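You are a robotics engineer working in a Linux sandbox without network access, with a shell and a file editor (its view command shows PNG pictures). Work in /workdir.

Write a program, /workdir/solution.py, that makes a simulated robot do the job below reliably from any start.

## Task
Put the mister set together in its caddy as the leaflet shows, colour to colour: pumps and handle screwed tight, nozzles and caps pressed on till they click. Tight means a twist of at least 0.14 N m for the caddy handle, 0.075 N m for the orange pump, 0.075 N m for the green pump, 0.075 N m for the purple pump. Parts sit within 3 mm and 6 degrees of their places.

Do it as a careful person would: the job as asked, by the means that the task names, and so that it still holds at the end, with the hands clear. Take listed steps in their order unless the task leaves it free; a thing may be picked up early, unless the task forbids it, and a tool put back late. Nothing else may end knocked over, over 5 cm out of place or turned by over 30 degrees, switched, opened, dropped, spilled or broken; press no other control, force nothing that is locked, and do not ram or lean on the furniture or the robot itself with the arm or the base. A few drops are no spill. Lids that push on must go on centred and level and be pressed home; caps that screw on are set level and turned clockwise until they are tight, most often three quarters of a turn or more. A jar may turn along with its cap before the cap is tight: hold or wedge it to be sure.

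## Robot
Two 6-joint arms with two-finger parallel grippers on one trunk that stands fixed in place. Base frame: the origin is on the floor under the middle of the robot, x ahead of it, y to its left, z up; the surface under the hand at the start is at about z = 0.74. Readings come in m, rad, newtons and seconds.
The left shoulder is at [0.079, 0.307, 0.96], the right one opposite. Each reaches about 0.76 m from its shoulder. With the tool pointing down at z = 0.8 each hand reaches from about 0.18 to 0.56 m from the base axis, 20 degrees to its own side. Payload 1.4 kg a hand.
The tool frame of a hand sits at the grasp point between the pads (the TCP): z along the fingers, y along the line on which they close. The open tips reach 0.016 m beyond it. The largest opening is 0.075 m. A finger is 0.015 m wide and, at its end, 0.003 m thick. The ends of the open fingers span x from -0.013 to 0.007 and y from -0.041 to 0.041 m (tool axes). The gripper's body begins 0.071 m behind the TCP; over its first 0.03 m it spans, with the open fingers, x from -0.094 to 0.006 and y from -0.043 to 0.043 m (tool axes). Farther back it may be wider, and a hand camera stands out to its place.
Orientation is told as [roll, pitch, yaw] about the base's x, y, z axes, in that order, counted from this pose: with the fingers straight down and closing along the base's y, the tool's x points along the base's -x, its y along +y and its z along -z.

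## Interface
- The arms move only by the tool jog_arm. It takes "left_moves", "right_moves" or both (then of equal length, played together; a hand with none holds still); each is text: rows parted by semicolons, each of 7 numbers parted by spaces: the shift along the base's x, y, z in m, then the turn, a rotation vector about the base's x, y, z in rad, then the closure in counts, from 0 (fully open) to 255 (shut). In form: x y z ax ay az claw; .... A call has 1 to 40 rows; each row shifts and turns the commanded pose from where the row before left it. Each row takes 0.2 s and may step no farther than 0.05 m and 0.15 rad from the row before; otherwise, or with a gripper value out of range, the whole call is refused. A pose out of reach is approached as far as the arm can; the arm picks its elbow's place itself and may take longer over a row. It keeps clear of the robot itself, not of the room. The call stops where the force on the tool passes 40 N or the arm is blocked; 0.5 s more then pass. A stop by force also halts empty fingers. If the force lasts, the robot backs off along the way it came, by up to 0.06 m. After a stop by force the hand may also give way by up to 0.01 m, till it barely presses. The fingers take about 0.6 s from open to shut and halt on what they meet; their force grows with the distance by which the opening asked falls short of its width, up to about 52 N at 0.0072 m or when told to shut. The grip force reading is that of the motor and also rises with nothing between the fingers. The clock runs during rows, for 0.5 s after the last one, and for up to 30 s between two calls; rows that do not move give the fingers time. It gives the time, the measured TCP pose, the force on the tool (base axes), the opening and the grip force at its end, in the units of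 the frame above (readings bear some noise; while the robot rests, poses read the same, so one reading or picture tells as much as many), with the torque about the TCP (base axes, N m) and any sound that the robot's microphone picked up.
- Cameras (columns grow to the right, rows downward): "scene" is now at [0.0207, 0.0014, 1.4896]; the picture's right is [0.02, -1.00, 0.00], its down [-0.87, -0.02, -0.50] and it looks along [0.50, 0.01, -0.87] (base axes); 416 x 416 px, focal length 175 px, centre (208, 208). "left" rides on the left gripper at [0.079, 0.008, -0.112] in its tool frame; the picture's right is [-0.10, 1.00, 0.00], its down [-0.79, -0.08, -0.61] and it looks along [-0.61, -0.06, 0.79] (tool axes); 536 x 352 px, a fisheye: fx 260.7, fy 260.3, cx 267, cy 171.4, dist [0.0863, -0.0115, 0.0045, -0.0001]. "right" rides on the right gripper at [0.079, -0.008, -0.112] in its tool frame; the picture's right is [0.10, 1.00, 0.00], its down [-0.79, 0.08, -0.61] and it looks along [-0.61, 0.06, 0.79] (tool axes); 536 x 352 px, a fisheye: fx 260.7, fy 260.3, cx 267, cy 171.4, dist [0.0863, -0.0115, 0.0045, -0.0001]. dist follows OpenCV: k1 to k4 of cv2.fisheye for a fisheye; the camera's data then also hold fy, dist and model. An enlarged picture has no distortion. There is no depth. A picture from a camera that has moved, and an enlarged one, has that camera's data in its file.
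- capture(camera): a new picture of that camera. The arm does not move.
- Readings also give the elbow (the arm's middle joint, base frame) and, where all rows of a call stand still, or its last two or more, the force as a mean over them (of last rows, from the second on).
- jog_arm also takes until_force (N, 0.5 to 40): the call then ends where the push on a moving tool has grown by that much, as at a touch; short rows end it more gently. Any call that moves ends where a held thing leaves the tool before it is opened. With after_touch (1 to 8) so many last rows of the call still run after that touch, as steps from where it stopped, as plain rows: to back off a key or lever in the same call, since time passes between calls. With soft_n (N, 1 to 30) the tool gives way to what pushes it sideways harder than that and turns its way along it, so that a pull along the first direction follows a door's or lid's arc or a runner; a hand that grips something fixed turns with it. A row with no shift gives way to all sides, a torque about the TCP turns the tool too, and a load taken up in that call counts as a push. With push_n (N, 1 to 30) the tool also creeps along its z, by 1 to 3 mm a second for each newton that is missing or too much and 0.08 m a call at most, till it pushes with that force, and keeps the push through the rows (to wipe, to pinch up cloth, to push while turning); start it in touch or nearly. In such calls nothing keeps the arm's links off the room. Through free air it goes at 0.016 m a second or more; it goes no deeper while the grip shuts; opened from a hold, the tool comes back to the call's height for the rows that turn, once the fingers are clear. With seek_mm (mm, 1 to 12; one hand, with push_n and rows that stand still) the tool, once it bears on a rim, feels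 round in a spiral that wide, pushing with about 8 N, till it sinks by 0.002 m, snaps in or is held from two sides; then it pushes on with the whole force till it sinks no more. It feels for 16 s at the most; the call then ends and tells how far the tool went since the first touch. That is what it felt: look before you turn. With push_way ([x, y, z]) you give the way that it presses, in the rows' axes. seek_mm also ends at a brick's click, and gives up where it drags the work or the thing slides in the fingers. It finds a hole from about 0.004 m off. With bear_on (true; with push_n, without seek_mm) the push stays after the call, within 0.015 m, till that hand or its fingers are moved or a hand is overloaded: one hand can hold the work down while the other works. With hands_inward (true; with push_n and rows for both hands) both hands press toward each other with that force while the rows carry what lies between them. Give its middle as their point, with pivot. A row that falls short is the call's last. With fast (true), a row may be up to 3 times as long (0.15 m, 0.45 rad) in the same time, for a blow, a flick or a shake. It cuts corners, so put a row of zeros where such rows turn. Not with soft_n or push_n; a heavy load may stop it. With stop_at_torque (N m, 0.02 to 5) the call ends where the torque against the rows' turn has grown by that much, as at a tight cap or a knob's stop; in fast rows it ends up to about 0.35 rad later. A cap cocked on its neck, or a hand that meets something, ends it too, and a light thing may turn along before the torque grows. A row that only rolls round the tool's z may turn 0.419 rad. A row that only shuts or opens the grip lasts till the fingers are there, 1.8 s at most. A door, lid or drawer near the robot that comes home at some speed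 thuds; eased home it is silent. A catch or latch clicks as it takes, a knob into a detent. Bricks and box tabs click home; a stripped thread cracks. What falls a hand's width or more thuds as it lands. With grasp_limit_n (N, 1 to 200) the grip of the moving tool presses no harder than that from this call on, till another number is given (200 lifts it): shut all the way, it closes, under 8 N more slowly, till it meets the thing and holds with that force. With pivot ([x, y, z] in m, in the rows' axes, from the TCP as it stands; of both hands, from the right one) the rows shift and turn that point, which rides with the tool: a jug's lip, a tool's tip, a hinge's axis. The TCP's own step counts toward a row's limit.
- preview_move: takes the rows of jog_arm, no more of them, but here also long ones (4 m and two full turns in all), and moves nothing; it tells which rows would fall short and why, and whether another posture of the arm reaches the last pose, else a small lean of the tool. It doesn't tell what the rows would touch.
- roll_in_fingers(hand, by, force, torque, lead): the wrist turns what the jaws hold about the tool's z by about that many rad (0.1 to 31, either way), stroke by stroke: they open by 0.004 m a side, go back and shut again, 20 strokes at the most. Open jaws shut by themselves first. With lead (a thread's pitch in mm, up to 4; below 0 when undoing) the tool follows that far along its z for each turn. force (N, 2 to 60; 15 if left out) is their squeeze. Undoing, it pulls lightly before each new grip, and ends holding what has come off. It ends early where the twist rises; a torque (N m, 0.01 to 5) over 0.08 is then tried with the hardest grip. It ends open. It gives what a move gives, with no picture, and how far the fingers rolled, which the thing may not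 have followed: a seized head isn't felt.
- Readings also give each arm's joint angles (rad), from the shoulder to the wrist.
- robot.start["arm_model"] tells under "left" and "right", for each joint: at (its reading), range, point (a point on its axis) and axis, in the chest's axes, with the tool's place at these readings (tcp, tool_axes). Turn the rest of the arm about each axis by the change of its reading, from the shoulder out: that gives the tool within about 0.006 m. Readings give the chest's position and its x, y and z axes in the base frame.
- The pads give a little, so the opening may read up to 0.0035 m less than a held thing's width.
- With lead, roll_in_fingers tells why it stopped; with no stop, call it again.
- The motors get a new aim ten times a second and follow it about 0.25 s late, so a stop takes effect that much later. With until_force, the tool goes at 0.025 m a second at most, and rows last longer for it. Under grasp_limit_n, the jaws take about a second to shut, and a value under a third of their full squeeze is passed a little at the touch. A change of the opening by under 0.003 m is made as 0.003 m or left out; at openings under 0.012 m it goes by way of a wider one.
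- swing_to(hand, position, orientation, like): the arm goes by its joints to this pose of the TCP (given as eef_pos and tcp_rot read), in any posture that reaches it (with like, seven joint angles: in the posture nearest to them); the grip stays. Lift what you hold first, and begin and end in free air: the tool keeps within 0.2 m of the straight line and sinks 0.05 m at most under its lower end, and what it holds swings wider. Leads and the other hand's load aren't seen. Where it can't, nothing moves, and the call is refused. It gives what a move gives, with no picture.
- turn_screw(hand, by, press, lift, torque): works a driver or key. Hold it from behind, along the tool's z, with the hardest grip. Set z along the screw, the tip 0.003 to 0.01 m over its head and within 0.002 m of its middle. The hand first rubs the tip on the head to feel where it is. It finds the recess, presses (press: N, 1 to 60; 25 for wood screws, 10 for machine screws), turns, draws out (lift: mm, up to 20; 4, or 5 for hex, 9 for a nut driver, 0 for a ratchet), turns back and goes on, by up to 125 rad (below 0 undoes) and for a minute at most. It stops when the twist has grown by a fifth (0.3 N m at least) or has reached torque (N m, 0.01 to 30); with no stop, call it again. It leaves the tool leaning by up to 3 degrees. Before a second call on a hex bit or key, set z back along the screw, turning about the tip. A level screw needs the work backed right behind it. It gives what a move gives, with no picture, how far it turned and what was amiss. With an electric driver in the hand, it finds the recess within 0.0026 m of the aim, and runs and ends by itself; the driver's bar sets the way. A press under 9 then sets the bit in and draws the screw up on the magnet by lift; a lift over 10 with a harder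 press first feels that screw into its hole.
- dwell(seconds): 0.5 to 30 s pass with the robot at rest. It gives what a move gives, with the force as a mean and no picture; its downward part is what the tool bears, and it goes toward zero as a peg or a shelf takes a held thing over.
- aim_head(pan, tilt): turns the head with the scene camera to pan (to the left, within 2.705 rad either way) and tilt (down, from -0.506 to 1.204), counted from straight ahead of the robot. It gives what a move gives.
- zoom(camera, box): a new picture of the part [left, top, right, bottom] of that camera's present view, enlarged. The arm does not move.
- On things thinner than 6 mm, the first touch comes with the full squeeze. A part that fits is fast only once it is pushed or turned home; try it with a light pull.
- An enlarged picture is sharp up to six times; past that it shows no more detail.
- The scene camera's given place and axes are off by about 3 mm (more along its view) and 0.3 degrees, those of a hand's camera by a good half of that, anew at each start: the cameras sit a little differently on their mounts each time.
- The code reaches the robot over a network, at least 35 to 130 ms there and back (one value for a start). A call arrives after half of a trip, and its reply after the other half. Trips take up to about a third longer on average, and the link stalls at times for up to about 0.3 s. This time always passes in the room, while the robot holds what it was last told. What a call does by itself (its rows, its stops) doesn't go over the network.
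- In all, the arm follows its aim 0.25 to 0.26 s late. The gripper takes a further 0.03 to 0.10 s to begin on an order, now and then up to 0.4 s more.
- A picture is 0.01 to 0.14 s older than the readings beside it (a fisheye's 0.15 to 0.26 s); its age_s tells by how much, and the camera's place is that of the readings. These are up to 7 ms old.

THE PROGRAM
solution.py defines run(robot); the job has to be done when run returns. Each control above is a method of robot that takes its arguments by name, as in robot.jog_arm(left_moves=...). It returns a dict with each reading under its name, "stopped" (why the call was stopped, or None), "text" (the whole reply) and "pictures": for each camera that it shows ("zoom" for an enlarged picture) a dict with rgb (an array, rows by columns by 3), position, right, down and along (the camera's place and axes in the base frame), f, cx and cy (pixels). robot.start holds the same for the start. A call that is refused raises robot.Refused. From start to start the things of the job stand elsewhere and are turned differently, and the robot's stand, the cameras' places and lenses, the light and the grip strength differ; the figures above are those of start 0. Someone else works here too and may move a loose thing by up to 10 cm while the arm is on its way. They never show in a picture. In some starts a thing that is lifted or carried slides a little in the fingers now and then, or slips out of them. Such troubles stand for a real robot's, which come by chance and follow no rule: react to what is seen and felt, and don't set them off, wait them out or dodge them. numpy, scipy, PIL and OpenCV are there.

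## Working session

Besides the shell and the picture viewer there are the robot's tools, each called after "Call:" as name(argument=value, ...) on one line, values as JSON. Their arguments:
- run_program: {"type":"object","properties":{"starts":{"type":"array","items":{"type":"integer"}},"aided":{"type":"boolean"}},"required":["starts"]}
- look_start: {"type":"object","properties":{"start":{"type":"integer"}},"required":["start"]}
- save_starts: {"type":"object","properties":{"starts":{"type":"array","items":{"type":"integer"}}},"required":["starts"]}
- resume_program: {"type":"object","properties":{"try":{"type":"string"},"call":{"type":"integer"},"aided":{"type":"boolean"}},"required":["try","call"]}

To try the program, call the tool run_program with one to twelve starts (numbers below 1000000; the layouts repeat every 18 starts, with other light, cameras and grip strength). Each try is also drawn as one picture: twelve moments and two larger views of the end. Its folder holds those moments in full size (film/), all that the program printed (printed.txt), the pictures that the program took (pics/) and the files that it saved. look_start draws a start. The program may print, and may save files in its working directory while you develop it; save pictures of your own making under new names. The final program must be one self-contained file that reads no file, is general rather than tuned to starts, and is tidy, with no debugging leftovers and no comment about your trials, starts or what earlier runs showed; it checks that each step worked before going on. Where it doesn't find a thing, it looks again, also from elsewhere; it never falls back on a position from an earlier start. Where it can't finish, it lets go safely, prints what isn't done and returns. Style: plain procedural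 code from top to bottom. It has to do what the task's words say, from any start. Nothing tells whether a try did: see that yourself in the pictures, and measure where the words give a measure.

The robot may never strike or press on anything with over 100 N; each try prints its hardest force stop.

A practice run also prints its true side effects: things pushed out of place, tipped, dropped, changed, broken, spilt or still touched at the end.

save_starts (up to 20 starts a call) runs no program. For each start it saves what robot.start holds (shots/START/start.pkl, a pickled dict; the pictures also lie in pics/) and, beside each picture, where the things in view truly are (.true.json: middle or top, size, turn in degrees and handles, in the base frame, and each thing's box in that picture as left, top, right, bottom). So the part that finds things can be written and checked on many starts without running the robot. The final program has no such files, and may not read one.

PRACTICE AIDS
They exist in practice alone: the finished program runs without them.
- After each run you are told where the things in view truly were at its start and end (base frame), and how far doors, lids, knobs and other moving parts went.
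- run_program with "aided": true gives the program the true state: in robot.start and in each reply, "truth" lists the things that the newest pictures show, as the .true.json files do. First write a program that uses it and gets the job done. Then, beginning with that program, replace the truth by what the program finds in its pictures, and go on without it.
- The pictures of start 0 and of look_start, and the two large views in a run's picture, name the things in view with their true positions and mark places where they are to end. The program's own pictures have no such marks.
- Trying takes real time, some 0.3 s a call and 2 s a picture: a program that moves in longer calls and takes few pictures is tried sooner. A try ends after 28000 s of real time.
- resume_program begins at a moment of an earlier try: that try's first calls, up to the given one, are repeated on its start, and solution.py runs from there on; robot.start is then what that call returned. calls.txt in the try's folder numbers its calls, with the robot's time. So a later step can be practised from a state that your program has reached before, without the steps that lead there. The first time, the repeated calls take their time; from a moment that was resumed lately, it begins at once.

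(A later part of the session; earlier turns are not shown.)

```bash
cd /workdir; cat src/p1_geometry.py src/p2_motion.py src/p3_shapes.py
```

```text
"""Put the mister set together in its caddy, in the order of the leaflet.

Lengths are in metres and poses are 4 x 4 matrices. A part's pose has its origin at the part's foot and its z along
the part's axis. "Motor" angles are those that the robot reads; "link" angles include the calibrated errors.
"""
import itertools

import cv2
import numpy as np
from scipy.optimize import least_squares
from scipy.spatial.transform import Rotation

HANDS = ('left', 'right')
COLOURS = ('orange', 'green', 'purple')
MM = 0.001
UP = np.array([0.0, 0.0, 1.0])
FINGERS_DOWN = np.diag([-1.0, 1.0, -1.0, 1.0])

world = {}   # the robot, its last reading, the table and its map
arms = {}    # for each hand: kinematics, calibration, command, grip and load
things = {}  # for each name: kind, colour, pose and state


class Trouble(Exception):
    """A step did not go as it should."""


class Stopped(Trouble):
    """The robot ended a move early."""


# ---------------------------------------------------------------- poses

def shift(vector):
    pose = np.eye(4)
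    pose[:3, 3] = vector
    return pose


def turn(vector):
    pose = np.eye(4)
    pose[:3, :3] = cv2.Rodrigues(np.asarray(vector, float))[0]
    return pose


def nudge(six):
    """The pose given by a shift and a rotation vector."""
    return shift(six[:3]) @ turn(six[3:])


def rotation_vector(pose):
    return Rotation.from_matrix(pose[..., :3, :3]).as_rotvec()


def six_of(pose):
    return np.concatenate([pose[..., :3, 3], rotation_vector(pose)], axis=-1)


def inverse(pose):
    return np.linalg.inv(pose)


def apply(pose, points):
    return np.asarray(points) @ pose[:3, :3].T + pose[:3, 3]


def unit(vector):
    return vector / np.maximum(length(vector), 1e-12)[..., None]


def length(vector):
    return np.linalg.norm(vector, axis=-1)


def angle_between(a, b):
    return float(np.arctan2(length(np.cross(a, b)), np.dot(a, b)))


def swing(a, b):
    """The shortest turn that takes direction a to direction b."""
    axis = np.cross(a, b)
    if length(axis) < 1e-9:
        axis = np.cross(a, [0.6, 0.8, 0.0])
    return turn(unit(axis) * angle_between(a, b))


def about(point, motion):
    return shift(point) @ motion @ shift(-np.asarray(point))


def heading(vector):
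    return float(np.arctan2(vector[1], vector[0]))


def level(yaw):
    return np.array([np.cos(yaw), np.sin(yaw), 0.0])


def tool_pose(position, yaw, tilt=0.0):
    """Fingers down, leaning towards yaw by tilt; the jaws close level and the camera is on the side away from yaw."""
    return shift(position) @ turn(UP * yaw) @ turn([0, -tilt, 0]) @ FINGERS_DOWN


def between(a, b, share):
    pose = turn(rotation_vector(b @ inverse(a)) * share) @ a
    pose[:3, 3] = a[:3, 3] + (b[:3, 3] - a[:3, 3]) * share
    return pose


# ---------------------------------------------------------------- arm kinematics

JOINTS = [0, 1, 3, 4, 5, 6]
SQUARE = np.array([0, 0, np.pi / 2, np.pi / 2, np.pi / 2, 0])


def build_arm(start, hand):
    model = start['arm_model'][hand]
    chest = np.array(start['chest position'])
    point = np.array(model['point'])[JOINTS] + chest
    axis = unit(np.array(model['axis'])[JOINTS])
    twist = np.zeros((6, 4, 4))
    for i in range(6):
        twist[i, :3, :3] = np.cross(np.eye(3), axis[i])
        twist[i, :3, 3] = np.cross(point[i], axis[i])
    tool = shift(np.array(model['tcp']) + chest)
    tool[:3, :3] = Rotation.from_matrix(np.array(model['tool_axes']).T).as_matrix()
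    arm = dict(at=np.array(model['at'])[JOINTS], range=np.array(model['range'])[JOINTS], point=point, axis=axis,
               twist=twist, tool=tool)
    arm['square'] = chain(arm, SQUARE)
    return arm


def chain(arm, q):
    """The tool's pose and the joints' points and axes at the angles q, which may be a stack."""
    q = np.asarray(q)
    pose = np.broadcast_to(np.eye(4), q.shape[:-1] + (4, 4))
    points, axes = [], []
    for i, twist in enumerate(arm['twist']):
        points.append(pose[..., :3, :3] @ arm['point'][i] + pose[..., :3, 3])
        axes.append(pose[..., :3, :3] @ arm['axis'][i])
        angle = (q[..., i] - arm['at'][i])[..., None, None]
        pose = pose @ (np.eye(4) + np.sin(angle) * twist + (1 - np.cos(angle)) * (twist @ twist))
    return pose @ arm['tool'], np.stack(points, -2), np.stack(axes, -2)


def jacobian(arm, q, point):
    _, points, axes = chain(arm, q)
    return np.vstack([np.cross(axes, point - points).T, axes.T])


def link_angles(arm, pose):
    """The elbow-up angles for a pose or a stack of poses, and how far (rad) they stay from every limit."""
    tool, point, axis = arm['square']
    wrist_in_tool = apply(inverse(tool), [point[5, 0], point[5, 1], point[4, 2]])
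    wrist = pose[..., :3, :3] @ wrist_in_tool + pose[..., :3, 3] - point[0]
    azimuth = np.arctan2(wrist[..., 1], wrist[..., 0])
    out = np.stack([np.cos(azimuth), np.sin(azimuth), 0 * azimuth], -1)
    along = pose[..., :3, 2]
    side = np.arcsin(np.clip((along * np.cross(UP, out)).sum(-1), -1, 1))
    pitch = np.arctan2((along * out).sum(-1), -along[..., 2])
    shoulder, upper, fore, drop = point[1] - point[0], point[2] - point[1], point[3] - point[2], point[3, 2] - point[4, 2]
    a, b = np.hypot(upper[0], upper[2]), np.hypot(fore[0], fore[2])
    r = length(wrist[..., :2]) - drop * np.sin(pitch) - shoulder[0]
    z = wrist[..., 2] + drop * np.cos(pitch) - shoulder[2]
    span, lean = np.hypot(r, z), np.arctan2(r, z)
    at_shoulder = np.arccos(np.clip((a * a + span * span - b * b) / (2 * a * span), -1, 1))
    at_wrist = np.arccos(np.clip((b * b + span * span - a * a) / (2 * b * span), -1, 1))
    q2 = lean - at_shoulder - np.arctan2(upper[0], upper[2])
    q3 = lean + at_wrist - np.arctan2(fore[0], fore[2]) + np.pi / 2 - q2
    x0 = -(np.cos(pitch)[..., None] * out + np.sin(pitch)[..., None] * UP)
    roll = np.arctan2((np.cross(x0, pose[..., :3, 0]) * along).sum(-1), (x0 * pose[..., :3, 0]).sum(-1))
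    q = np.stack([azimuth * np.sign(axis[0, 2]), q2, q3, np.pi - pitch - q2 - q3,
                  np.pi / 2 + side * np.sign(axis[4, 0]), -roll * np.sign(axis[5, 2])], -1)
    room = np.minimum(q - arm['range'][:, 0], arm['range'][:, 1] - q).min(-1)
    return q, np.minimum(room, np.where(span < a + b, (at_shoulder + at_wrist) / 2 - 0.03, a + b - span - 0.03))


def weight_torque(arm, q):
    """Roughly the torque (N m) of the arm's own weight on each joint."""
    pose, points, axes = chain(arm, q)
    torque = np.zeros(np.shape(q))
    centres = [(points[..., i, :] + points[..., i + 1, :]) / 2 for i in (1, 2, 3)]
    centres.append(points[..., 5, :] + 0.02 * pose[..., :3, 2])
    for centre, weight, joints in zip(centres, (14.0, 10.0, 8.0, 8.0), (2, 3, 4, 6)):
        moment = (np.cross(centre[..., None, :] - points, -weight * UP) * axes).sum(-1)
        torque[..., :joints] += moment[..., :joints]
    return torque


def joint_error(arm, q, slack, errors):
    """Link angles less motor angles: fixed offsets, sag under weight, and play on the side that slack tells."""
    return errors[:6] + errors[6:12] * weight_torque(arm, q) - errors[12:18] * slack


def base_error(arm, errors):
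    return about(arm['point'][0], nudge(errors[24:30]))


def motor_angles(hand, pose):
    """The motor angles that truly bring the tool to a pose, and their room to the limits."""
    arm = arms[hand]
    q, room = link_angles(arm, inverse(base_error(arm, arm['errors'])) @ pose)
    motor = q - joint_error(arm, q, 0.0, arm['errors'])
    return motor, np.minimum(room, np.minimum(motor - arm['range'][:, 0], arm['range'][:, 1] - motor).min(-1))


def tool_at(hand, q, slack=0.0, errors=None):
    """Where the tool truly is at these motor angles."""
    arm = arms[hand]
    errors = arm['errors'] if errors is None else errors
    return base_error(arm, errors) @ chain(arm, q + joint_error(arm, q, slack, errors))[0]


def tool_now(hand):
    return tool_at(hand, arms[hand]['q'], arms[hand]['slack'])


# ---------------------------------------------------------------- readings and motion

STIFFNESS = np.array([80.0, 80.0, 80.0, 12.0, 10.0, 10.0])         # N m per rad of each joint's servo
FRICTION_BAND = np.array([3.5, 11.0, 9.5, 6.0, 5.0, 6.0]) / 1000   # rad by which a moving joint trails its command
PLAY = 0.003
FULL_OPENING = 0.075


def read_pose(reading, hand):
    pose = shift(reading[hand + '_eef_pos'])
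    pose[:3, :3] = Rotation.from_euler('xyz', reading[hand + '_tcp_rot']).as_matrix()
    return pose @ FINGERS_DOWN


def take_reading(reading):
    """Keep a reply: the motor angles, sharpened by the tool's pose, and the side on which each joint's play lies."""
    world['reading'] = reading
    for hand, arm in arms.items():
        q = np.array(reading[hand + '_joint angles'])[JOINTS]
        pose, seen = chain(arm, q)[0], read_pose(reading, hand)
        weight = np.array([10.0, 10.0, 10.0, 2.0, 2.0, 2.0])
        gap = np.r_[seen[:3, 3] - pose[:3, 3], rotation_vector(seen @ inverse(pose))] * weight
        slope = jacobian(arm, q, pose[:3, 3]) * weight[:, None]
        q = q + np.linalg.solve(slope.T @ slope + np.eye(6), slope.T @ gap)
        arm['slack'] = np.clip(arm['slack'] + (q - arm.get('q', q)) / PLAY, -1, 1)
        arm['q'] = q
        arm['width'] = reading[hand + '_gripper_width']
        if arm['load']:
            things[arm['load']]['pose'] = tool_now(hand) @ arm['hold']
    return reading


def relax(hand):
    """Set the command to where the arm is, after a move that ended early."""
    arm = arms[hand]
    arm['aim'] = np.clip(arm['q'], arm['range'][:, 0] + 0.02, arm['range'][:, 1] - 0.02)
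    pose = chain(arm, arm['aim'])[0]
    angles = Rotation.from_matrix((pose @ FINGERS_DOWN)[:3, :3]).as_euler('xyz')
    take_reading(world['robot'].swing_to(hand=hand, position=pose[:3, 3].tolist(), orientation=angles.tolist(),
                                         like=np.insert(arm['aim'], 2, 0.0).tolist()))


def send(hand, aims, **options):
    """Command a list of motor angles, a row for each, splitting steps that would be too long."""
    arm = arms[hand]
    points = [arm['aim']]
    for aim in np.clip(aims, arm['range'][:, 0] + 0.012, arm['range'][:, 1] - 0.012):
        ends = chain(arm, np.array([points[-1], aim]))[0]
        size = max(length(ends[1, :3, 3] - ends[0, :3, 3]) / 0.044, length(rotation_vector(ends[1] @ inverse(ends[0]))) / 0.135,
                   np.abs(aim - points[-1]).max() / 0.2)
        points.extend(np.linspace(points[-1], aim, int(size) + 2)[1:])
    poses = chain(arm, np.array(points))[0]
    steps = np.c_[np.diff(poses[:, :3, 3], axis=0), rotation_vector(poses[1:] @ inverse(poses[:-1]))]
    rows = ['%.6f %.6f %.6f %.6f %.6f %.6f %d' % (*step, arm['claw']) for step in steps]
    for first in range(0, len(rows), 40):
        reading = take_reading(world['robot'].jog_arm(**{hand + '_moves': ';'.join(rows[first:first + 40])}, **options))
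        if reading['stopped'] or hand + ' hand out of reach' in reading['text']:
            relax(hand)
            raise Stopped('the %s arm stopped: %s' % (hand, reading['stopped'] or 'out of reach'))
    arm['aim'] = np.array(points[-1])
    return reading


def follow(hand, path, pace=1.0, learn=True, extra=0.0):
    """Move smoothly through motor angles, leading each joint by its friction. Pace 1 is about 0.17 m a second."""
    arm = arms[hand]
    corners = np.vstack([arm['q'], path])
    fine = np.vstack([np.linspace(a, b, 8, endpoint=False) for a, b in zip(corners, corners[1:])] + [corners[-1]])
    poses = chain(arm, fine)[0]
    cost = np.maximum(length(np.diff(poses[:, :3, 3], axis=0)) / 0.036,
                      length(rotation_vector(poses[1:] @ inverse(poses[:-1]))) / 0.115) / pace
    run_length = np.r_[0, np.cumsum(cost + 1e-9)]
    count = int(np.ceil(run_length[-1]))
    speeds = np.ones(1) if count < 2 else np.r_[0.5, np.ones(count - 1), 0.5, 0.2]
    marks = np.cumsum(speeds) / speeds.sum() * run_length[-1]
    points = np.array([np.interp(marks, run_length, fine[:, j]) for j in range(6)]).T
    way = np.clip(np.diff(np.vstack([arm['q'], points]), axis=0) / (0.001 * speeds[:, None]), -1, 1)
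    before = arm['q']
    reading = send(hand, points + arm['band'] * way - arm['bias'] + extra)
    if learn:
        miss = np.clip(arm['q'] - points[-1], -0.02, 0.02) * (np.abs(arm['q'] - before) > 0.01) * (np.abs(way[-1]) == 1)
        arm['bias'] = arm['bias'] + 0.25 * miss
        arm['band'] = np.clip(arm['band'] - 0.1 * miss * way[-1], 0.4 * FRICTION_BAND, 2.5 * FRICTION_BAND)
    return reading


def line(hand, start, goal):
    """Motor angles along the straight line between two poses."""
    count = int(max(length(goal[:3, 3] - start[:3, 3]) / 0.012, length(rotation_vector(goal @ inverse(start))) / 0.08)) + 1
    return motor_angles(hand, np.array([between(start, goal, (k + 1) / count) for k in range(count)]))


def glide(hand, goal, pace=0.5, **options):
    """Move the tool along a straight line to a pose."""
    path, room = line(hand, tool_now(hand), goal)
    if room[-1] < -0.035:
        raise Trouble('a pose is out of reach of the %s arm' % hand)
    return follow(hand, path, pace, **options)


def rest(hand, rows=1, **options):
    return send(hand, [arms[hand]['aim']] * rows, **options)


def open_to(hand, width):
    arms[hand]['claw'] = int(np.clip(round(255 * (1 - width / FULL_OPENING)), 0, 255))
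    rest(hand, 2)


def squeeze(hand, force):
    """Shut the fingers with a limited force and give the width that they stop at."""
    arms[hand]['claw'] = 255
    rest(hand, 4, grasp_limit_n=force)
    return arms[hand]['width']


def line_up(hand, goal, point, tolerance):
    """Come down to a pose, with every joint sliding, until a point of the tool lies truly over its place."""
    arm = arms[hand]
    q = motor_angles(hand, goal)[0]
    away = motor_angles(hand, shift(UP * 14 * MM) @ goal)[0] - q
    away = np.where(away < -0.002, -1, 1) * np.maximum(np.abs(away), 0.014)
    extra = np.zeros(6)
    for _ in range(6):
        follow(hand, [q + away], 0.5, learn=False)
        follow(hand, [q], 0.15, learn=False, extra=extra)
        miss = length((apply(tool_now(hand), point) - apply(goal, point))[:2])
        say('   line_up', (apply(tool_now(hand), point) - apply(goal, point)) * 1000, (arm['q'] - q) * 1000)
        if miss < tolerance:
            break
        extra, tolerance = extra - 0.7 * (arm['q'] - q), 1.2 * tolerance
    return miss


def sink(hand, depth, point, force, step=3 * MM):
    """Go on straight down from where the command stands, then bear down with a force at a point of the tool."""
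    arm = arms[hand]
    start = tool_now(hand)
    depths = np.linspace(0, depth, int(abs(depth) / step) + 2)
    path = motor_angles(hand, np.array([shift(-UP * d) @ start for d in depths]))[0]
    aims = arm['aim'] + path[1:] - path[0]
    load = jacobian(arm, path[-1], apply(start, point) - UP * depth)[:3].T @ (-UP * force) / STIFFNESS
    send(hand, [*aims, *np.linspace(aims[-1], aims[-1] + load, int(force / 3) + 2)[1:]])
    return start[2, 3] - tool_now(hand)[2, 3]


# ---------------------------------------------------------------- shapes

# Round parts: the profile as (height, radius), the rims that show as lines, and the heights of the coloured stretch.
SHAPES = {
    'bottle': dict(profile=[(0, 16.4), (1.5, 17.8), (63.4, 17.8), (68.5, 16), (72, 11.7), (72, 8.5), (82.1, 8.5), (83.7, 7.6)],
                   rims=[(83.7, 6.5)], coloured=(0, 72)),
    'cap': dict(profile=[(0, 13.4), (25.4, 13.4), (27.9, 12.6)], rims=[], coloured=(0, 28)),
    'nozzle': dict(profile=[(0, 7.1), (12.8, 7.1), (13.7, 6.8)], rims=[], coloured=(0, 14)),
    'pump': dict(profile=[(0, 1.7), (34.5, 1.7), (41.5, 3.9), (55, 3.9), (55, 13.4), (67.7, 13.4), (69.5, 13.1),
                          (69.5, 10.25), (77.3, 10.25), (77.3, 1.9), (85.5, 1.9)], rims=[], coloured=(55, 69.5)),
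    'funnel': dict(profile=[(0, 3), (2, 4), (10.3, 4), (30.9, 18), (41, 18)], rims=[(41, 17)], coloured=None),
    'handle': dict(profile=[(0, 13), (1, 13), (7.9, 8.6), (12.3, 8.6), (12.3, 4), (116.5, 4), (116.5, 9), (122.5, 14),
                            (139.3, 14), (142, 12)], rims=[], coloured=(117, 142)),
}
for _shape in SHAPES.values():
    _shape['profile'] = np.array(_shape['profile']) * MM
    _shape['rims'] = np.array(_shape['rims']).reshape(-1, 2) * MM
    _shape['height'], _shape['radius'] = _shape['profile'].max(0)

# The caddy and the rack are blocks: half length, half width and height.
BLOCKS = {'caddy': np.array([76, 76, 26]) * MM, 'rack': np.array([115, 40, 70]) * MM}
CADDY_TOP = BLOCKS['caddy'][2]
SOCKETS = {'orange': (39 * MM, 39 * MM), 'green': (39 * MM, -39 * MM), 'purple': (-39 * MM, -39 * MM)}
FUNNEL_HOLE = (-39 * MM, 39 * MM)
RING_RADIUS, RING_TOP, HOLE_RADIUS = 25.4 * MM, CADDY_TOP + 0.6 * MM, 4.9 * MM
DISC_RADIUS, DISC_TOP = 14 * MM, CADDY_TOP + 2.4 * MM

FINGER_TIP = 16 * MM
# A finger's section at heights above the grasp point: its back and front along the tool's x, and its thickness.
FINGER = np.array([(-16, -12, 4, 3), (0, -26, 5, 5), (12, -38, 5, 7), (48, -85, 6, 20), (66, -90, 6, 26)]) * MM


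def distance_to(thing, points):
    """Roughly the distance from points to a thing; below zero inside it."""
    local = apply(inverse(thing['pose']), points)
    if thing['kind'] in BLOCKS:
        size = BLOCKS[thing['kind']]
        out = np.abs(local - UP * size[2] / 2) - size * [1, 1, 0.5]
        return length(np.maximum(out, 0)) + np.minimum(out.max(-1), 0)
    profile = SHAPES[thing['kind']]['profile']
    z, r = local[..., 2], length(local[..., :2])
    best = np.full(z.shape, np.inf)
    for (z0, r0), (z1, r1) in zip(profile, profile[1:]):
        if z1 > z0:
            across, along = r - np.interp(z, [z0, z1], [r0, r1]), np.maximum(z0 - z, z - z1)
            best = np.minimum(best, np.where(along > 0, np.hypot(np.maximum(across, 0), along), across))
    return best


def behind_fingers(hand, eye, points):
    """Which points the hand's fingers hide, or nearly hide, from its camera."""
    to_tool = inverse(tool_now(hand))
    eye, points = apply(to_tool, eye), apply(to_tool, points)
    heights = np.arange(-FINGER_TIP - MM, 66 * MM, 1.5 * MM)
    share = (-heights - eye[2]) / np.maximum(points[:, 2:] - eye[2], 1e-6)
    x, y = (eye[i] + share * (points[:, i:i + 1] - eye[i]) for i in (0, 1))
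    back, front, thick = (np.interp(heights, FINGER[:, 0], FINGER[:, i]) for i in (1, 2, 3))
    out = np.abs(y) - arms[hand]['width'] / 2
    return ((share < 1) & (x > back - MM) & (x < front + MM) & (out > -0.8 * MM) & (out < thick + 2 * MM)).any(1)


def ring(centre, radius, spacing):
    """Points on a level circle, and its tangents."""
    angle = np.linspace(0, 2 * np.pi, max(12, int(2 * np.pi * radius / spacing)), endpoint=False)
    out = np.c_[np.cos(angle), np.sin(angle), 0 * angle]
    return centre + radius * out, np.cross(UP, out)


def stroke(a, b, spacing):
    """Points on a straight stretch, and its tangents."""
    count = max(1, int(length(b - a) / spacing))
    return a + (np.arange(count)[:, None] + 0.5) / count * (b - a), np.tile(unit(b - a), (count, 1))


def outline(kind, eye, spacing):
    """Points and tangents of the lines that a thing shows to an eye, all in the thing's own frame."""
    if kind in BLOCKS:
        x, y, top = BLOCKS[kind]
        lines = [stroke(np.array([-0.8 * x, side * y, top]), np.array([0.8 * x, side * y, top]), 2 * spacing) for side in (-1, 1)]
        lines += [stroke(np.array([side * x, -0.8 * y, top]), np.array([side * x, 0.8 * y, top]), 2 * spacing) for side in (-1, 1)]
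        lines += [ring([*place, RING_TOP], RING_RADIUS, spacing) for place in SOCKETS.values()]
        lines += [ring([*FUNNEL_HOLE, top], HOLE_RADIUS, spacing), ring(UP * DISC_TOP, DISC_RADIUS, spacing)]
        return [np.vstack(column) for column in zip(*lines)]
    profile = SHAPES[kind]['profile']
    lines = [ring(UP * z, r, spacing) for z, r in SHAPES[kind]['rims']]
    closed = np.vstack([[0, 0], profile, [profile[-1, 0], 0]])
    for before, (z, r), after in zip(closed, closed[1:], closed[2:]):
        points, tangents = ring(UP * z, r, spacing)
        sight = eye - points
        facing = [(sight * (np.cross(tangents, UP) * dz - UP * dr)).sum(1) > 0 for dz, dr in ((z, r) - before, after - (z, r))]
        keep = facing[0] != facing[1]
        lines.append((points[keep], tangents[keep]))
    for (z0, r0), (z1, r1) in zip(profile, profile[1:]):
        if z1 - z0 > 1.5 * MM:
            cosine = (r0 + (r1 - r0) / (z1 - z0) * (eye[2] - z0)) / max(length(eye[:2]), 1e-6)
            for side in (-1, 1) if abs(cosine) < 1 else ():
                out = level(heading(eye) + side * np.arccos(cosine))
                lines.append(stroke(out * r0 + UP * z0, out * r1 + UP * z1, spacing))
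    return [np.vstack(column) for column in zip(*lines)]
```

```bash
cd /workdir; cat src/p4_vision.py src/p5_calibration.py
```

```text
# ---------------------------------------------------------------- pictures and fitting shapes to them

SIGHT_STEPS = np.r_[np.arange(1.2, 30, 1.2), np.arange(30, 180, 3.0)] * MM


def camera_pose(picture):
    pose = shift(picture['position'])
    pose[:3, :3] = Rotation.from_matrix(np.array([picture['right'], picture['down'], picture['along']]).T).as_matrix()
    return pose


def camera_now(camera):
    if camera == 'scene':
        return world['scene fix'] @ camera_pose(world['lens']['scene'])
    return tool_now(camera) @ arms[camera]['mount'] @ nudge(arms[camera]['errors'][18:24])


def project(view, points):
    local = apply(view['to camera'], points)
    return local[..., :2] / np.maximum(local[..., 2:], 1e-3) * view['f'] + view['centre']


def rays(view, pixels):
    pixels = (np.asarray(pixels, float) - view['centre']) / view['f']
    return np.concatenate([pixels, np.ones_like(pixels[..., :1])], -1) @ view['to camera'][:3, :3]


def on_level(view, pixels, height):
    """Where the rays through pixels meet a level plane."""
    ray = rays(view, pixels)
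    return view['eye'] + ray * ((height - view['eye'][2]) / np.minimum(ray[..., 2:], -1e-3))


def in_picture(view, pixels, border=3):
    return (pixels > border).all(-1) & (pixels < np.array(view['rgb'].shape[1::-1]) - 1 - border).all(-1)


def with_shades(view):
    """Add a smoothed picture, and its logarithmic hue and brightness, whose steps count alike in light and shade."""
    view['smooth'] = cv2.GaussianBlur(view['rgb'].astype(np.float32), (0, 0), 0.9)
    shades = np.log(view['smooth'] + 12)
    grey = shades.mean(2, keepdims=True)
    view['shades'] = np.dstack([2.5 * (shades - grey), grey])
    return view


def look(camera, point, radius):
    """An enlarged picture of the ball of this radius round a point."""
    lens = world['lens'][camera]
    local = apply(inverse(camera_now(camera)), point)
    off_axis = angle_between(local, UP)
    if camera == 'scene':
        bend, half = np.tan(min(off_axis, 1.2)), radius / max(local[2], 0.1) * lens['f']
    else:
        bend = off_axis * (1 + sum(k * off_axis ** (2 * i + 2) for i, k in enumerate(lens['dist'])))
        half = np.arctan(radius / length(local)) * lens['f']
    size = np.array(lens['rgb'].shape[1::-1])
    half = np.clip(half, 30, size[1] / 2)
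    middle = np.clip(unit(local[:2]) * bend * lens['f'] + [lens['cx'], lens['cy']], half, size - half)
    box = [int(v) for v in np.r_[middle - half, middle + half]]
    picture = world['robot'].zoom(camera=camera, box=box)['pictures']['zoom']
    pose = camera_now(camera)
    return with_shades({'camera': camera, 'rgb': picture['rgb'], 'f': picture['f'], 'eye': pose[:3, 3],
                        'centre': np.array([picture['cx'], picture['cy']]) - 0.5, 'to camera': inverse(pose)})


def hidden(view, points, solids, margin):
    """Which points lie behind one of the solids or behind the camera's own fingers."""
    sight = points[:, None] + unit(view['eye'] - points)[:, None] * SIGHT_STEPS[:, None]
    out = np.zeros(len(points), bool)
    for solid in solids:
        if distance_to(solid, sight[::4, ::4]).min(initial=1.0) < 0.02:
            out |= (distance_to(solid, sight) < margin).any(1)
    if view['camera'] != 'scene':
        out |= behind_fingers(view['camera'], view['eye'], points)
    return out


def visible_lines(view, pieces, pose, others):
    """The lines that a rigid group of pieces (kind, pose in the group) shows at a pose, in the group's frame."""
    spacing = 6 * length(pose[:3, 3] - view['eye']) / view['f']
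    points, tangents = [], []
    for kind, inner in pieces:
        local, tangent = outline(kind, apply(inverse(pose @ inner), view['eye']), spacing)
        points.append(apply(inner, local))
        tangents.append(tangent @ inner[:3, :3].T)
    points, tangents = np.vstack(points), np.vstack(tangents)
    placed = apply(pose, points)
    keep = in_picture(view, project(view, placed))
    own = [dict(kind=kind, pose=pose @ inner) for kind, inner in pieces if kind not in BLOCKS]
    keep[keep] = ~hidden(view, placed[keep], own, -0.15 * MM)
    keep[keep] = ~hidden(view, placed[keep], others, 1.0 * MM)
    return points[keep], tangents[keep]


def pixels_and_normals(view, pose, points, tangents):
    pixels = project(view, apply(pose, points))
    along = unit(project(view, apply(pose, points + 1e-4 * tangents)) - pixels)
    return pixels, np.c_[along[:, 1], -along[:, 0]]


def sample(image, pixels):
    pixels = pixels.astype(np.float32)
    return cv2.remap(image, pixels[..., 0], pixels[..., 1], cv2.INTER_LINEAR, borderMode=cv2.BORDER_REPLICATE)


def find_edges(view, pixels, normals, reach):
    """For each pixel, how far along its normal the clearest edge lies, and whether there is one."""
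    offsets = np.arange(-reach - 1.5, reach + 1.6, 0.5)
    colours = sample(view['smooth'], pixels[:, None] + offsets[:, None] * normals[:, None])
    steps = (colours[:, 4:] - colours[:, :-4]) / (colours.mean(1, keepdims=True) + 12)
    grey = steps.mean(2, keepdims=True)
    change = np.hypot(2.5 * length(steps - grey), grey[..., 0])
    before, middle, after, offsets = change[:, :-2], change[:, 1:-1], change[:, 2:], offsets[3:-3]
    peaks = middle * (middle >= before) * (middle >= after)
    pick = np.arange(len(pixels)), np.argmax(peaks * np.exp(-0.5 * (offsets / reach) ** 2), 1)
    bend = np.minimum(before[pick] - 2 * middle[pick] + after[pick], -1e-9)
    return offsets[pick[1]] + 0.25 * np.clip((before[pick] - after[pick]) / bend, -1, 1), peaks[pick] > 0.05


def best_slide(view, pixels, normals, reach):
    """The shift in the picture, within reach, that lays lines on the most edges."""
    step = max(1.0, reach / 16)
    shades = cv2.GaussianBlur(view['shades'], (0, 0), step)
    slides = np.array([s for s in itertools.product(np.arange(-reach, reach + step, step), repeat=2) if np.hypot(*s) <= reach])
    thin = max(1, len(pixels) // 150)
    spots, across = pixels[::thin] + slides[:, None], normals[::thin] * 1.5 * step
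    change = length(sample(shades, spots + across) - sample(shades, spots - across))
    score = np.tanh(change / 0.3).mean(1) * (1 - 0.15 * (length(slides) / reach) ** 2)
    return slides[np.argmax(score)]


def fit(view, pieces, pose, frame, spread, reach, others=()):
    """Fit a group of pieces to a picture's edges, starting within reach of a pose.

    The group may shift along and turn about the axes of frame, by about spread. Gives the pose, the share of its
    lines that lie on edges, and the covariance of the six changes.
    """
    spread = np.asarray(spread, float)
    to_frame = inverse(frame) @ pose
    points, tangents = visible_lines(view, pieces, pose, others)
    if len(points) < 15:
        return pose, 0.0, np.diag(spread ** 2)
    pixels, normals = pixels_and_normals(view, pose, points, tangents)
    slide = best_slide(view, pixels, normals, max(3.0, reach * view['f'] / length(pose[:3, 3] - view['eye'])))
    change = np.zeros(6)
    for search in (None, 12, 9, 7, 5, 4, 3, 2.5, 2.5):
        now = frame @ nudge(change * spread) @ to_frame
        if search in (12, 7, 3):
            points, tangents = visible_lines(view, pieces, now, others)
            if len(points) < 15:
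                return pose, 0.0, np.diag(spread ** 2)
        pixels, normals = pixels_and_normals(view, now, points, tangents)
        found, good = (normals @ slide, np.ones(len(points), bool)) if search is None else find_edges(view, pixels, normals, search)
        edges = pixels + found[:, None] * normals
        for _ in range(3):
            trials = [frame @ nudge((change + 1e-3 * e) * spread) @ to_frame for e in np.vstack([np.zeros(6), np.eye(6)])]
            gaps = np.array([((project(view, apply(trial, points)) - edges) * normals).sum(1) for trial in trials])
            slope = (gaps[1:] - gaps[0]).T / 1e-3
            weight = good / (1 + (gaps[0] / (0.35 * (search or 100))) ** 2) * min(1.0, 60 / len(points))
            information = slope.T @ (slope * weight[:, None]) + np.eye(6)
            change = change - np.linalg.solve(information, slope.T @ (weight * gaps[0]) + change)
    share = float(np.mean(good & (np.abs(gaps[0]) < 1.5)))
    return frame @ nudge(change * spread) @ to_frame, share, inverse(information) * np.outer(spread, spread)


# ---------------------------------------------------------------- calibration on the caddy

# Usual size and spread of an arm's errors, in mm and mrad.
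USUAL_ERRORS, ERROR_SPREAD = np.array([
    [(0, 12), (0, 10), (0, 10), (0, 30), (0, 30), (0, 40)],                 # offset of each joint
    [(0, 0.01), (0.5, 0.3), (0.3, 0.3), (7, 3), (11, 5), (0, 0.01)],        # sag for each N m
    [(2.5, 0.3), (0.2, 0.2), (0, 0.2), (0.2, 0.2), (0.7, 0.3), (0.9, 0.3)],  # play
    [(0, 1.6), (0, 1.6), (0, 1.8), (0, 2.5), (0, 2.5), (0, 2.5)],           # the camera's mount
    [(0, 5), (0, 4), (0, 2), (0, 4), (-14, 5), (0, 0.01)],                  # the arm's base
]).reshape(-1, 2).T / 1000
VIEW_SCATTER = np.diag(np.r_[np.full(3, 0.25 * MM), np.full(3, 0.0012)] ** 2)


def start_up(robot):
    start = robot.start
    for store in (world, arms, things):
        store.clear()
    world.update({'robot': robot, 'lens': dict(start['pictures']), 'scene fix': np.eye(4), 'table': 0.74,
                  'sightings': [], 'caddy places': []})
    for hand in HANDS:
        arms[hand] = build_arm(start, hand)
        arms[hand].update(errors=USUAL_ERRORS.copy(), slack=np.zeros(6), band=FRICTION_BAND.copy(), bias=np.zeros(6),
                          claw=0, load=None, mount=inverse(read_pose(start, hand)) @ camera_pose(start['pictures'][hand]))
    take_reading(start)
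    for arm in arms.values():
        arm['aim'] = arm['q'].copy()


def caddy_pose(place, table):
    return shift([place[0], place[1], table]) @ turn(UP * place[2])


def note_caddy_place(pose):
    """The caddy stands at a new place, roughly this one."""
    world['caddy places'].append(np.array([pose[0, 3], pose[1, 3], heading(pose[:, 0])]))
    set_caddy(caddy_pose(world['caddy places'][-1], world['table']))


def set_caddy(pose):
    """Put the caddy, and all that has been set into it, at a pose."""
    motion = pose @ inverse(things['caddy']['pose'])
    for name, thing in things.items():
        if name == 'caddy' or thing['state'] == 'set':
            thing['pose'] = motion @ thing['pose']


def note_sighting(hand, view, pose, covariance):
    """Keep the caddy's pose as a hand's camera saw it; the covariance is about the middle of its top."""
    arm = arms[hand]
    world['sightings'].append(dict(hand=hand, q=arm['q'], slack=arm['slack'], place=len(world['caddy places']) - 1,
                                   seen=view['to camera'] @ pose @ shift(UP * CADDY_TOP),
                                   weight=np.linalg.cholesky(inverse(covariance + VIEW_SCATTER)).T))


def calibrate():
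    """Find both arms' errors, the table's height and the caddy's places that best explain all sightings."""
    places = np.array(world['caddy places'])
    count = len(USUAL_ERRORS)
    groups = []
    for k, hand in enumerate(HANDS):
        own = [s for s in world['sightings'] if s['hand'] == hand]
        if own:
            groups.append((k, arms[hand], {key: np.array([s[key] for s in own]) for key in own[0]}))

    def misfit(x):
        errors = USUAL_ERRORS + x[:2 * count].reshape(2, count) * ERROR_SPREAD
        tops = np.array([caddy_pose(place, 0.74 + x[2 * count] * 0.003 + CADDY_TOP)
                         for place in places + x[2 * count + 1:].reshape(-1, 3) * [0.02, 0.02, 0.2]])
        out = [x]
        for k, arm, seen in groups:
            tools = tool_at(HANDS[k], seen['q'], seen['slack'], errors[k])
            gap = six_of(inverse(tops[seen['place']]) @ tools @ arm['mount'] @ nudge(errors[k, 18:24]) @ seen['seen'])
            gap = np.einsum('nij,nj->ni', seen['weight'], gap)
            out.append((gap / (1 + (length(gap)[:, None] / 6) ** 2) ** 0.25).ravel())
        return np.concatenate(out)

    guess = [(arms[hand]['errors'] - USUAL_ERRORS) / ERROR_SPREAD for hand in HANDS]
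    x = least_squares(misfit, np.r_[np.ravel(guess), (world['table'] - 0.74) / 0.003, np.zeros(places.size)], max_nfev=15, ftol=1e-4).x
    for k, hand in enumerate(HANDS):
        arms[hand]['errors'] = USUAL_ERRORS + x[k * count:(k + 1) * count] * ERROR_SPREAD
    world['table'] = 0.74 + x[2 * count] * 0.003
    world['caddy places'] = list(places + x[2 * count + 1:].reshape(-1, 3) * [0.02, 0.02, 0.2])
    set_caddy(caddy_pose(world['caddy places'][-1], world['table']))


def others_than(*names):
    return [thing for name, thing in things.items() if name not in names and thing['kind'] != 'caddy']


def fit_caddy(view, reach):
    pose = things['caddy']['pose']
    return fit(view, [('caddy', np.eye(4))], pose, pose @ shift(UP * CADDY_TOP), [0.02] * 3 + [0.06] * 3, reach, others_than())
```

```bash
cd /workdir; cat src/p6_planning.py src/p7_handling.py
```

```text
# ---------------------------------------------------------------- keeping clear of things

# The robot's plate, its arms' bases and its camera pole, as rounded boxes: low corner, high corner, rounding.
ROBOT_BODY = [((-0.2, -0.43, 0.79), (0.16, 0.43, 0.851), 0.01), ((0, 0, 0), (0, 0, 1.5), 0.04),
              ((0.06, 0.3, 0.8), (0.074, 0.3, 0.96), 0.056), ((0.06, -0.3, 0.8), (0.074, -0.3, 0.96), 0.056)]
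PARKED = np.array([-1.4, 0.0, 1.6, 1.42, np.pi / 2, 0.0])


def hand_balls(width):
    """The gripper and its camera as balls (x, y, z, radius) in the tool's frame."""
    balls = []
    for height in np.array([-14.5, -10, -5, 1, 8, 16, 25, 35, 46, 57]) * MM:
        back, front, thick = (np.interp(height, FINGER[:, 0], FINGER[:, i]) for i in (1, 2, 3))
        for x in np.linspace(back + thick / 2, front - thick / 2, int((front - back) / max(thick, 5 * MM)) + 2):
            balls += [(x, side * (width + thick) / 2, -height, thick / 2) for side in (-1, 1)]
    balls += [(x, y, -0.079, 0.015) for x in np.linspace(-0.082, -0.006, 5) for y in np.linspace(-0.032, 0.032, 4)]
    balls += [(-0.045, 0, -height, 0.032) for height in (0.11, 0.135, 0.16, 0.185)]
    balls += [(x, 0.1 * x * side, -0.124, 0.007) for x in np.linspace(0, 0.065, 6) for side in (-1, 1)]
    balls += [(0.085, side * 0.008, -0.122, 0.017) for side in (-1, 1)]
    balls = np.array(balls)
    balls[:, 3] += 0.03 * (FINGER_TIP - balls[:, 2])
    return balls


def load_balls(kind, hold):
    """A held part as small balls in the tool's frame."""
    if kind in BLOCKS:
        points = np.array(list(itertools.product(np.linspace(-1, 1, 9), np.linspace(-1, 1, 9), (0, 1)))) * BLOCKS[kind]
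    else:
        profile = SHAPES[kind]['profile']
        marks = np.vstack([np.linspace(a, b, int(length(b - a) / 0.008) + 2) for a, b in zip(profile, profile[1:])])
        points = np.vstack([ring(UP * z, r, 1.0)[0][::1 if r > 0.005 else 3] for z, r in marks])
    return np.c_[apply(hold, points), np.zeros(len(points))]


def clearance(hand, q, balls, skip=(), floor=0.0):
    """For each set of motor angles, the least gap from the arm and the balls to the things and to a floor at the table."""
    arm = arms[hand]
    q = np.atleast_2d(q)
    tools, (_, joints, axes) = tool_at(hand, q), chain(arm, q)
    outward = unit(joints[:, 4] - joints[:, 5] - ((joints[:, 4] - joints[:, 5]) * axes[:, 5]).sum(1)[:, None] * axes[:, 5])
    links = [joints[:, 4] + 0.028 * outward] + [joints[:, 3] + s * (joints[:, 2] - joints[:, 3]) for s in (0, 0.2, 0.4)]
    centres = np.concatenate([balls[:, :3] @ tools[:, :3, :3].transpose(0, 2, 1) + tools[:, None, :3, 3], np.stack(links, 1)], 1)
    radii = np.broadcast_to(np.r_[balls[:, 3], np.full(len(links), 0.042)], centres.shape[:2])
    gaps = np.minimum(centres[..., 2] - radii - world['table'] - floor, 0.06)
    for low, high, radius in ROBOT_BODY:
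        outside = length(np.maximum(np.maximum(low - centres, centres - high), 0)) - radius - radii
        gaps = np.minimum(gaps, 3 * outside)
    for name, thing in things.items():
        if name not in skip and name != arm['load']:
            near = length(centres - middle_of(thing)) - radii < extent_of(thing) + 0.06
            gaps[near] = np.minimum(gaps[near], distance_to(thing, centres[near]) - radii[near])
    return gaps.min(1)


def middle_of(thing):
    height = BLOCKS[thing['kind']][2] if thing['kind'] in BLOCKS else SHAPES[thing['kind']]['height']
    return apply(thing['pose'], UP * height / 2)


def extent_of(thing):
    if thing['kind'] in BLOCKS:
        return length(BLOCKS[thing['kind']] * [1, 1, 0.5])
    return np.hypot(SHAPES[thing['kind']]['height'] / 2, SHAPES[thing['kind']]['radius'])


def balls_now(hand):
    arm = arms[hand]
    balls = hand_balls(arm['width'])
    return np.vstack([balls, load_balls(things[arm['load']]['kind'], arm['hold'])]) if arm['load'] else balls


def raised(hand, q, angle):
    """The angles with the shoulder drawn back, which lifts the hand anywhere in the arm's reach."""
    limits = arms[hand]['range']
    return np.clip(q + angle * np.array([0, -1, 0, 1, 0, 0]), np.minimum(limits[:, 0] + 0.05, q), np.maximum(limits[:, 1] - 0.05, q))


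def travel(hand, goal, margin=0.025, pace=1.0):
    """Go to motor angles by the lowest of some arched ways that keeps a margin from everything."""
    start, balls = arms[hand]['q'], balls_now(hand)
    ends = clearance(hand, [start, goal], balls)
    best = (-np.inf, None)
    for lifts in sorted(itertools.product((0, 0.08, 0.18, 0.3, 0.45, 0.65), repeat=2), key=sum):
        corners = [start, raised(hand, start, lifts[0]), raised(hand, goal, lifts[1]), goal]
        path = np.vstack([np.linspace(a, b, int(np.abs(b - a).max() / 0.05) + 2) for a, b in zip(corners, corners[1:])])
        tips = chain(arms[hand], path)[0][:, :3, 3]
        wanted = np.minimum(margin, np.minimum(ends[0] + 0.15 * length(tips - tips[0]), ends[1] + 0.15 * length(tips - tips[-1])))
        spare = (clearance(hand, path, balls) - wanted).min()
        if spare > best[0]:
            best = (spare, corners[1:])
        if spare > -0.002:
            break
    if best[0] < -0.6 * margin:
        raise Trouble('no clear way for the %s arm' % hand)
    return follow(hand, best[1], pace)


def park(hand):
    """Fold an arm out to its side, clear of the other arm and of the scene camera's view."""
    if np.abs(PARKED - arms[hand]['q']).max() > 0.1:
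        travel(hand, PARKED, 0.04)


def take_turn(hand):
    park(HANDS[1 - HANDS.index(hand)])


def viewpoint(hand, point, yaw, tilt, distance, lean=0.0):
    """The tool pose whose camera sees a point at a distance, just clear of the fingertips."""
    pose = turn(level(yaw) * lean) @ tool_pose([0, 0, 0], yaw, tilt)
    camera = pose @ arms[hand]['mount']
    return shift(point - apply(camera, unit(np.array([0, -0.33, 1])) * distance)) @ pose


def azimuth_from(hand, point):
    return heading(point - arms[hand]['point'][0])


def sight_caddy(hand, count, reach):
    """Look at the caddy from postures that differ as much as they can, and calibrate on what is seen."""
    take_turn(hand)
    open_to(hand, FULL_OPENING)
    top = apply(things['caddy']['pose'], UP * CADDY_TOP)
    poses = np.array([viewpoint(hand, top, azimuth_from(hand, top) + yaw, tilt, distance, lean) for yaw, tilt, distance, lean in
                      itertools.product(np.linspace(-1.5, 1.5, 7), (-0.25, 0, 0.25, 0.5), (0.24, 0.3), (-0.4, 0, 0.4))])
    options, room = motor_angles(hand, poses)
    usable = (room > 0.1) & (clearance(hand, options, hand_balls(FULL_OPENING)) > 0.045)
    options, steepness = options[usable], unit((poses[usable] @ arms[hand]['mount'])[:, :3, 3] - top)[:, 2]
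    taken = [np.zeros(6)] + [s['q'] for s in world['sightings'] if s['hand'] == hand]
    good = 0
    for _ in range(2 * count):
        if good == count or not len(options):
            break
        novelty = length((options[:, None] - np.array(taken)) * [1, 1, 1, 1, 1.5, 0.5]).min(1)
        taken.append(options[np.argmax(novelty * steepness ** (100 * reach))])
        travel(hand, taken[-1], 0.045)
        rest(hand)
        view = look(hand, top, 0.11 + reach)
        pose, share, covariance = fit_caddy(view, reach)
        if share > 0.7:
            note_sighting(hand, view, pose, covariance)
            calibrate()
            good, reach = good + 1, max(reach * 0.6, 0.006)
    if good < min(count, 3):
        raise Trouble('the %s camera does not find the caddy' % hand)


# ---------------------------------------------------------------- picking and placing

# For each kind: the height at which the pads take it, its width there and the squeeze (N).
GRIPS = {'bottle': (47 * MM, 36 * MM, 18), 'funnel': (37 * MM, 36 * MM, 15), 'pump': (66 * MM, 27 * MM, 20),
         'nozzle': (11 * MM, 14.4 * MM, 20), 'cap': (19 * MM, 27 * MM, 15), 'handle': (131 * MM, 27.6 * MM, 30)}
LEANS = np.radians(np.arange(-170, 181, 10))
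YAWS = np.radians(np.arange(-180, 180, 12))
STAND_OFF = 50 * MM


def hold_for(kind, lean, depth=10 * MM):
    """A part's pose in the tool's frame, with its axis crossing the pads and the fingers leaning against it."""
    return shift([-4 * MM, 0, depth]) @ inverse(tool_pose(UP * GRIPS[kind][0], 0, lean))


def is_lying(pose):
    return abs(pose[2, 2]) < 0.8


def spins_of(pose):
    """The equal poses of a round part that let the jaws close level: all round if it stands, two if it lies."""
    if not is_lying(pose):
        return np.array([pose @ turn(UP * yaw) for yaw in YAWS])
    rise = heading(pose[2, :2])
    return np.array([pose @ turn(UP * yaw) for yaw in (rise, rise + np.pi)])


def strain_of(hand, tools, width, skip, back, load=None):
    """How awkward it is to come to each of these tool poses along its way back; infinite where it cannot be done."""
    cost = np.full(len(tools), np.inf)
    ways = np.array([tools] * 3)
    ways[..., :3, 3] += np.array([0, 0.4, 1])[:, None, None] * back
    q, room = motor_angles(hand, ways)
    usable = (room.min(0) > 0.03) & (tools[:, 2, 2] < -0.3)
    if usable.any():
        balls = hand_balls(width) if load is None else np.vstack([hand_balls(width), load])
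        gap = clearance(hand, q[:, usable].reshape(-1, 6), balls, skip, -3 * MM).reshape(3, -1).min(0)
        lowest = (hand_balls(width)[:, :3] @ tools[usable, 2, :3].T - hand_balls(width)[:, 3:]).min(0) + tools[usable, 2, 3]
        cost[usable] = np.where((gap > 0.5 * MM) & (lowest > world['table'] + 0.5 * MM),
                                (np.maximum(12 * MM - gap, 0) / (4 * MM)) ** 2
                                + (np.maximum(0.2 - room.min(0)[usable], 0) / 0.08) ** 2
                                + (np.arccos(-tools[usable, 2, 2]) / 0.5) ** 2 + 0.3 * q[0, usable, 5] ** 2, np.inf)
    return cost


def best_grasp(hand, name, lean):
    """The easiest way to take a part with the fingers at this lean: cost, tool pose and opening."""
    thing = things[name]
    best = (np.inf, None, None)
    for extra, depth, price in ((20 * MM, 10 * MM, 0), (10 * MM, 10 * MM, 2), (10 * MM, 13 * MM, 4)):
        if best[0] > price + 3:
            tools = spins_of(thing['pose']) @ inverse(hold_for(thing['kind'], lean, depth))
            width = GRIPS[thing['kind']][1] + extra
            cost = price + strain_of(hand, tools, width, [name], -STAND_OFF * tools[:, :3, 2])
            if cost.min() < best[0]:
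                best = (cost.min(), tools[np.argmin(cost)], width)
    return best


def best_spin(hand, name, hold, poses, rise, skip=()):
    """The easiest of several poses at which to set a held part down: cost and pose."""
    cost = strain_of(hand, poses @ inverse(hold), GRIPS[things[name]['kind']][1] + 8 * MM, [name, *skip], UP * rise)
    return cost.min(), poses[np.argmin(cost)]


def refit(view, name, reach):
    """Fit a part that rests on something to a picture, and keep its new pose if the picture bears it out."""
    thing = things[name]
    frame = shift(middle_of(thing)) @ turn(UP * heading(thing['pose'][:, 2]))
    spread = [reach, reach, 1 * MM] + ([0, 0.05, 0.3] if is_lying(thing['pose']) else [0.003, 0.003, 0])
    pose, share, _ = fit(view, [(thing['kind'], np.eye(4))], thing['pose'], frame, spread, reach, others_than(name))
    if share > 0.5:
        thing['pose'] = pose
    return share


def look_at(hand, name, reach):
    return look(hand, middle_of(things[name]), extent_of(things[name]) + reach)


def refit_load(hand, view, spread=2 * MM):
    """Fit the held part's pose in the fingers to a picture."""
    arm = arms[hand]
    thing, tool = things[arm['load']], tool_now(hand)
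    pose, share, _ = fit(view, [(thing['kind'], np.eye(4))], thing['pose'], tool @ shift([-4 * MM, 0, 10 * MM]),
                         [spread, 1.5 * MM, spread, 0.015, 20 * spread, 0.015], 1.5 * spread)
    if share > 0.5:
        arm['hold'], thing['pose'] = inverse(tool) @ pose, pose
    return share


def pick(hand, name, tool, width):
    """Look at a part from close by, take it and lift it."""
    arm, thing = arms[hand], things[name]
    take_turn(hand)
    open_to(hand, width)
    travel(hand, motor_angles(hand, tool @ shift(-UP * STAND_OFF))[0])
    rest(hand)
    before = thing['pose']
    if refit(look_at(hand, name, 15 * MM), name, 12 * MM) < 0.5:
        raise Trouble('the %s is not where it was' % name)
    tool = thing['pose'] @ inverse(before) @ tool
    glide(hand, tool @ shift(-UP * 25 * MM))
    glide(hand, tool, 0.3)
    squeeze(hand, GRIPS[thing['kind']][2])
    hold = inverse(tool_now(hand)) @ thing['pose']
    off_centre = apply(hold, UP * GRIPS[thing['kind']][0])[1]
    arm.update(load=name, hold=shift([0, -off_centre, 0]) @ hold)
    thing['state'] = 'held'
    glide(hand, shift(UP * 40 * MM) @ tool_now(hand), 0.4)
    rest(hand)
    return refit_load(hand, look_at(hand, name, 5 * MM))


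def let_go(hand, state):
    arm = arms[hand]
    things[arm['load']]['state'], arm['load'] = state, None
    open_to(hand, arm['width'] + 10 * MM)


def back_off(hand):
    tool = tool_now(hand)
    glide(hand, shift(unit(UP - tool[:3, 2]) * 45 * MM) @ tool, 0.5)
```

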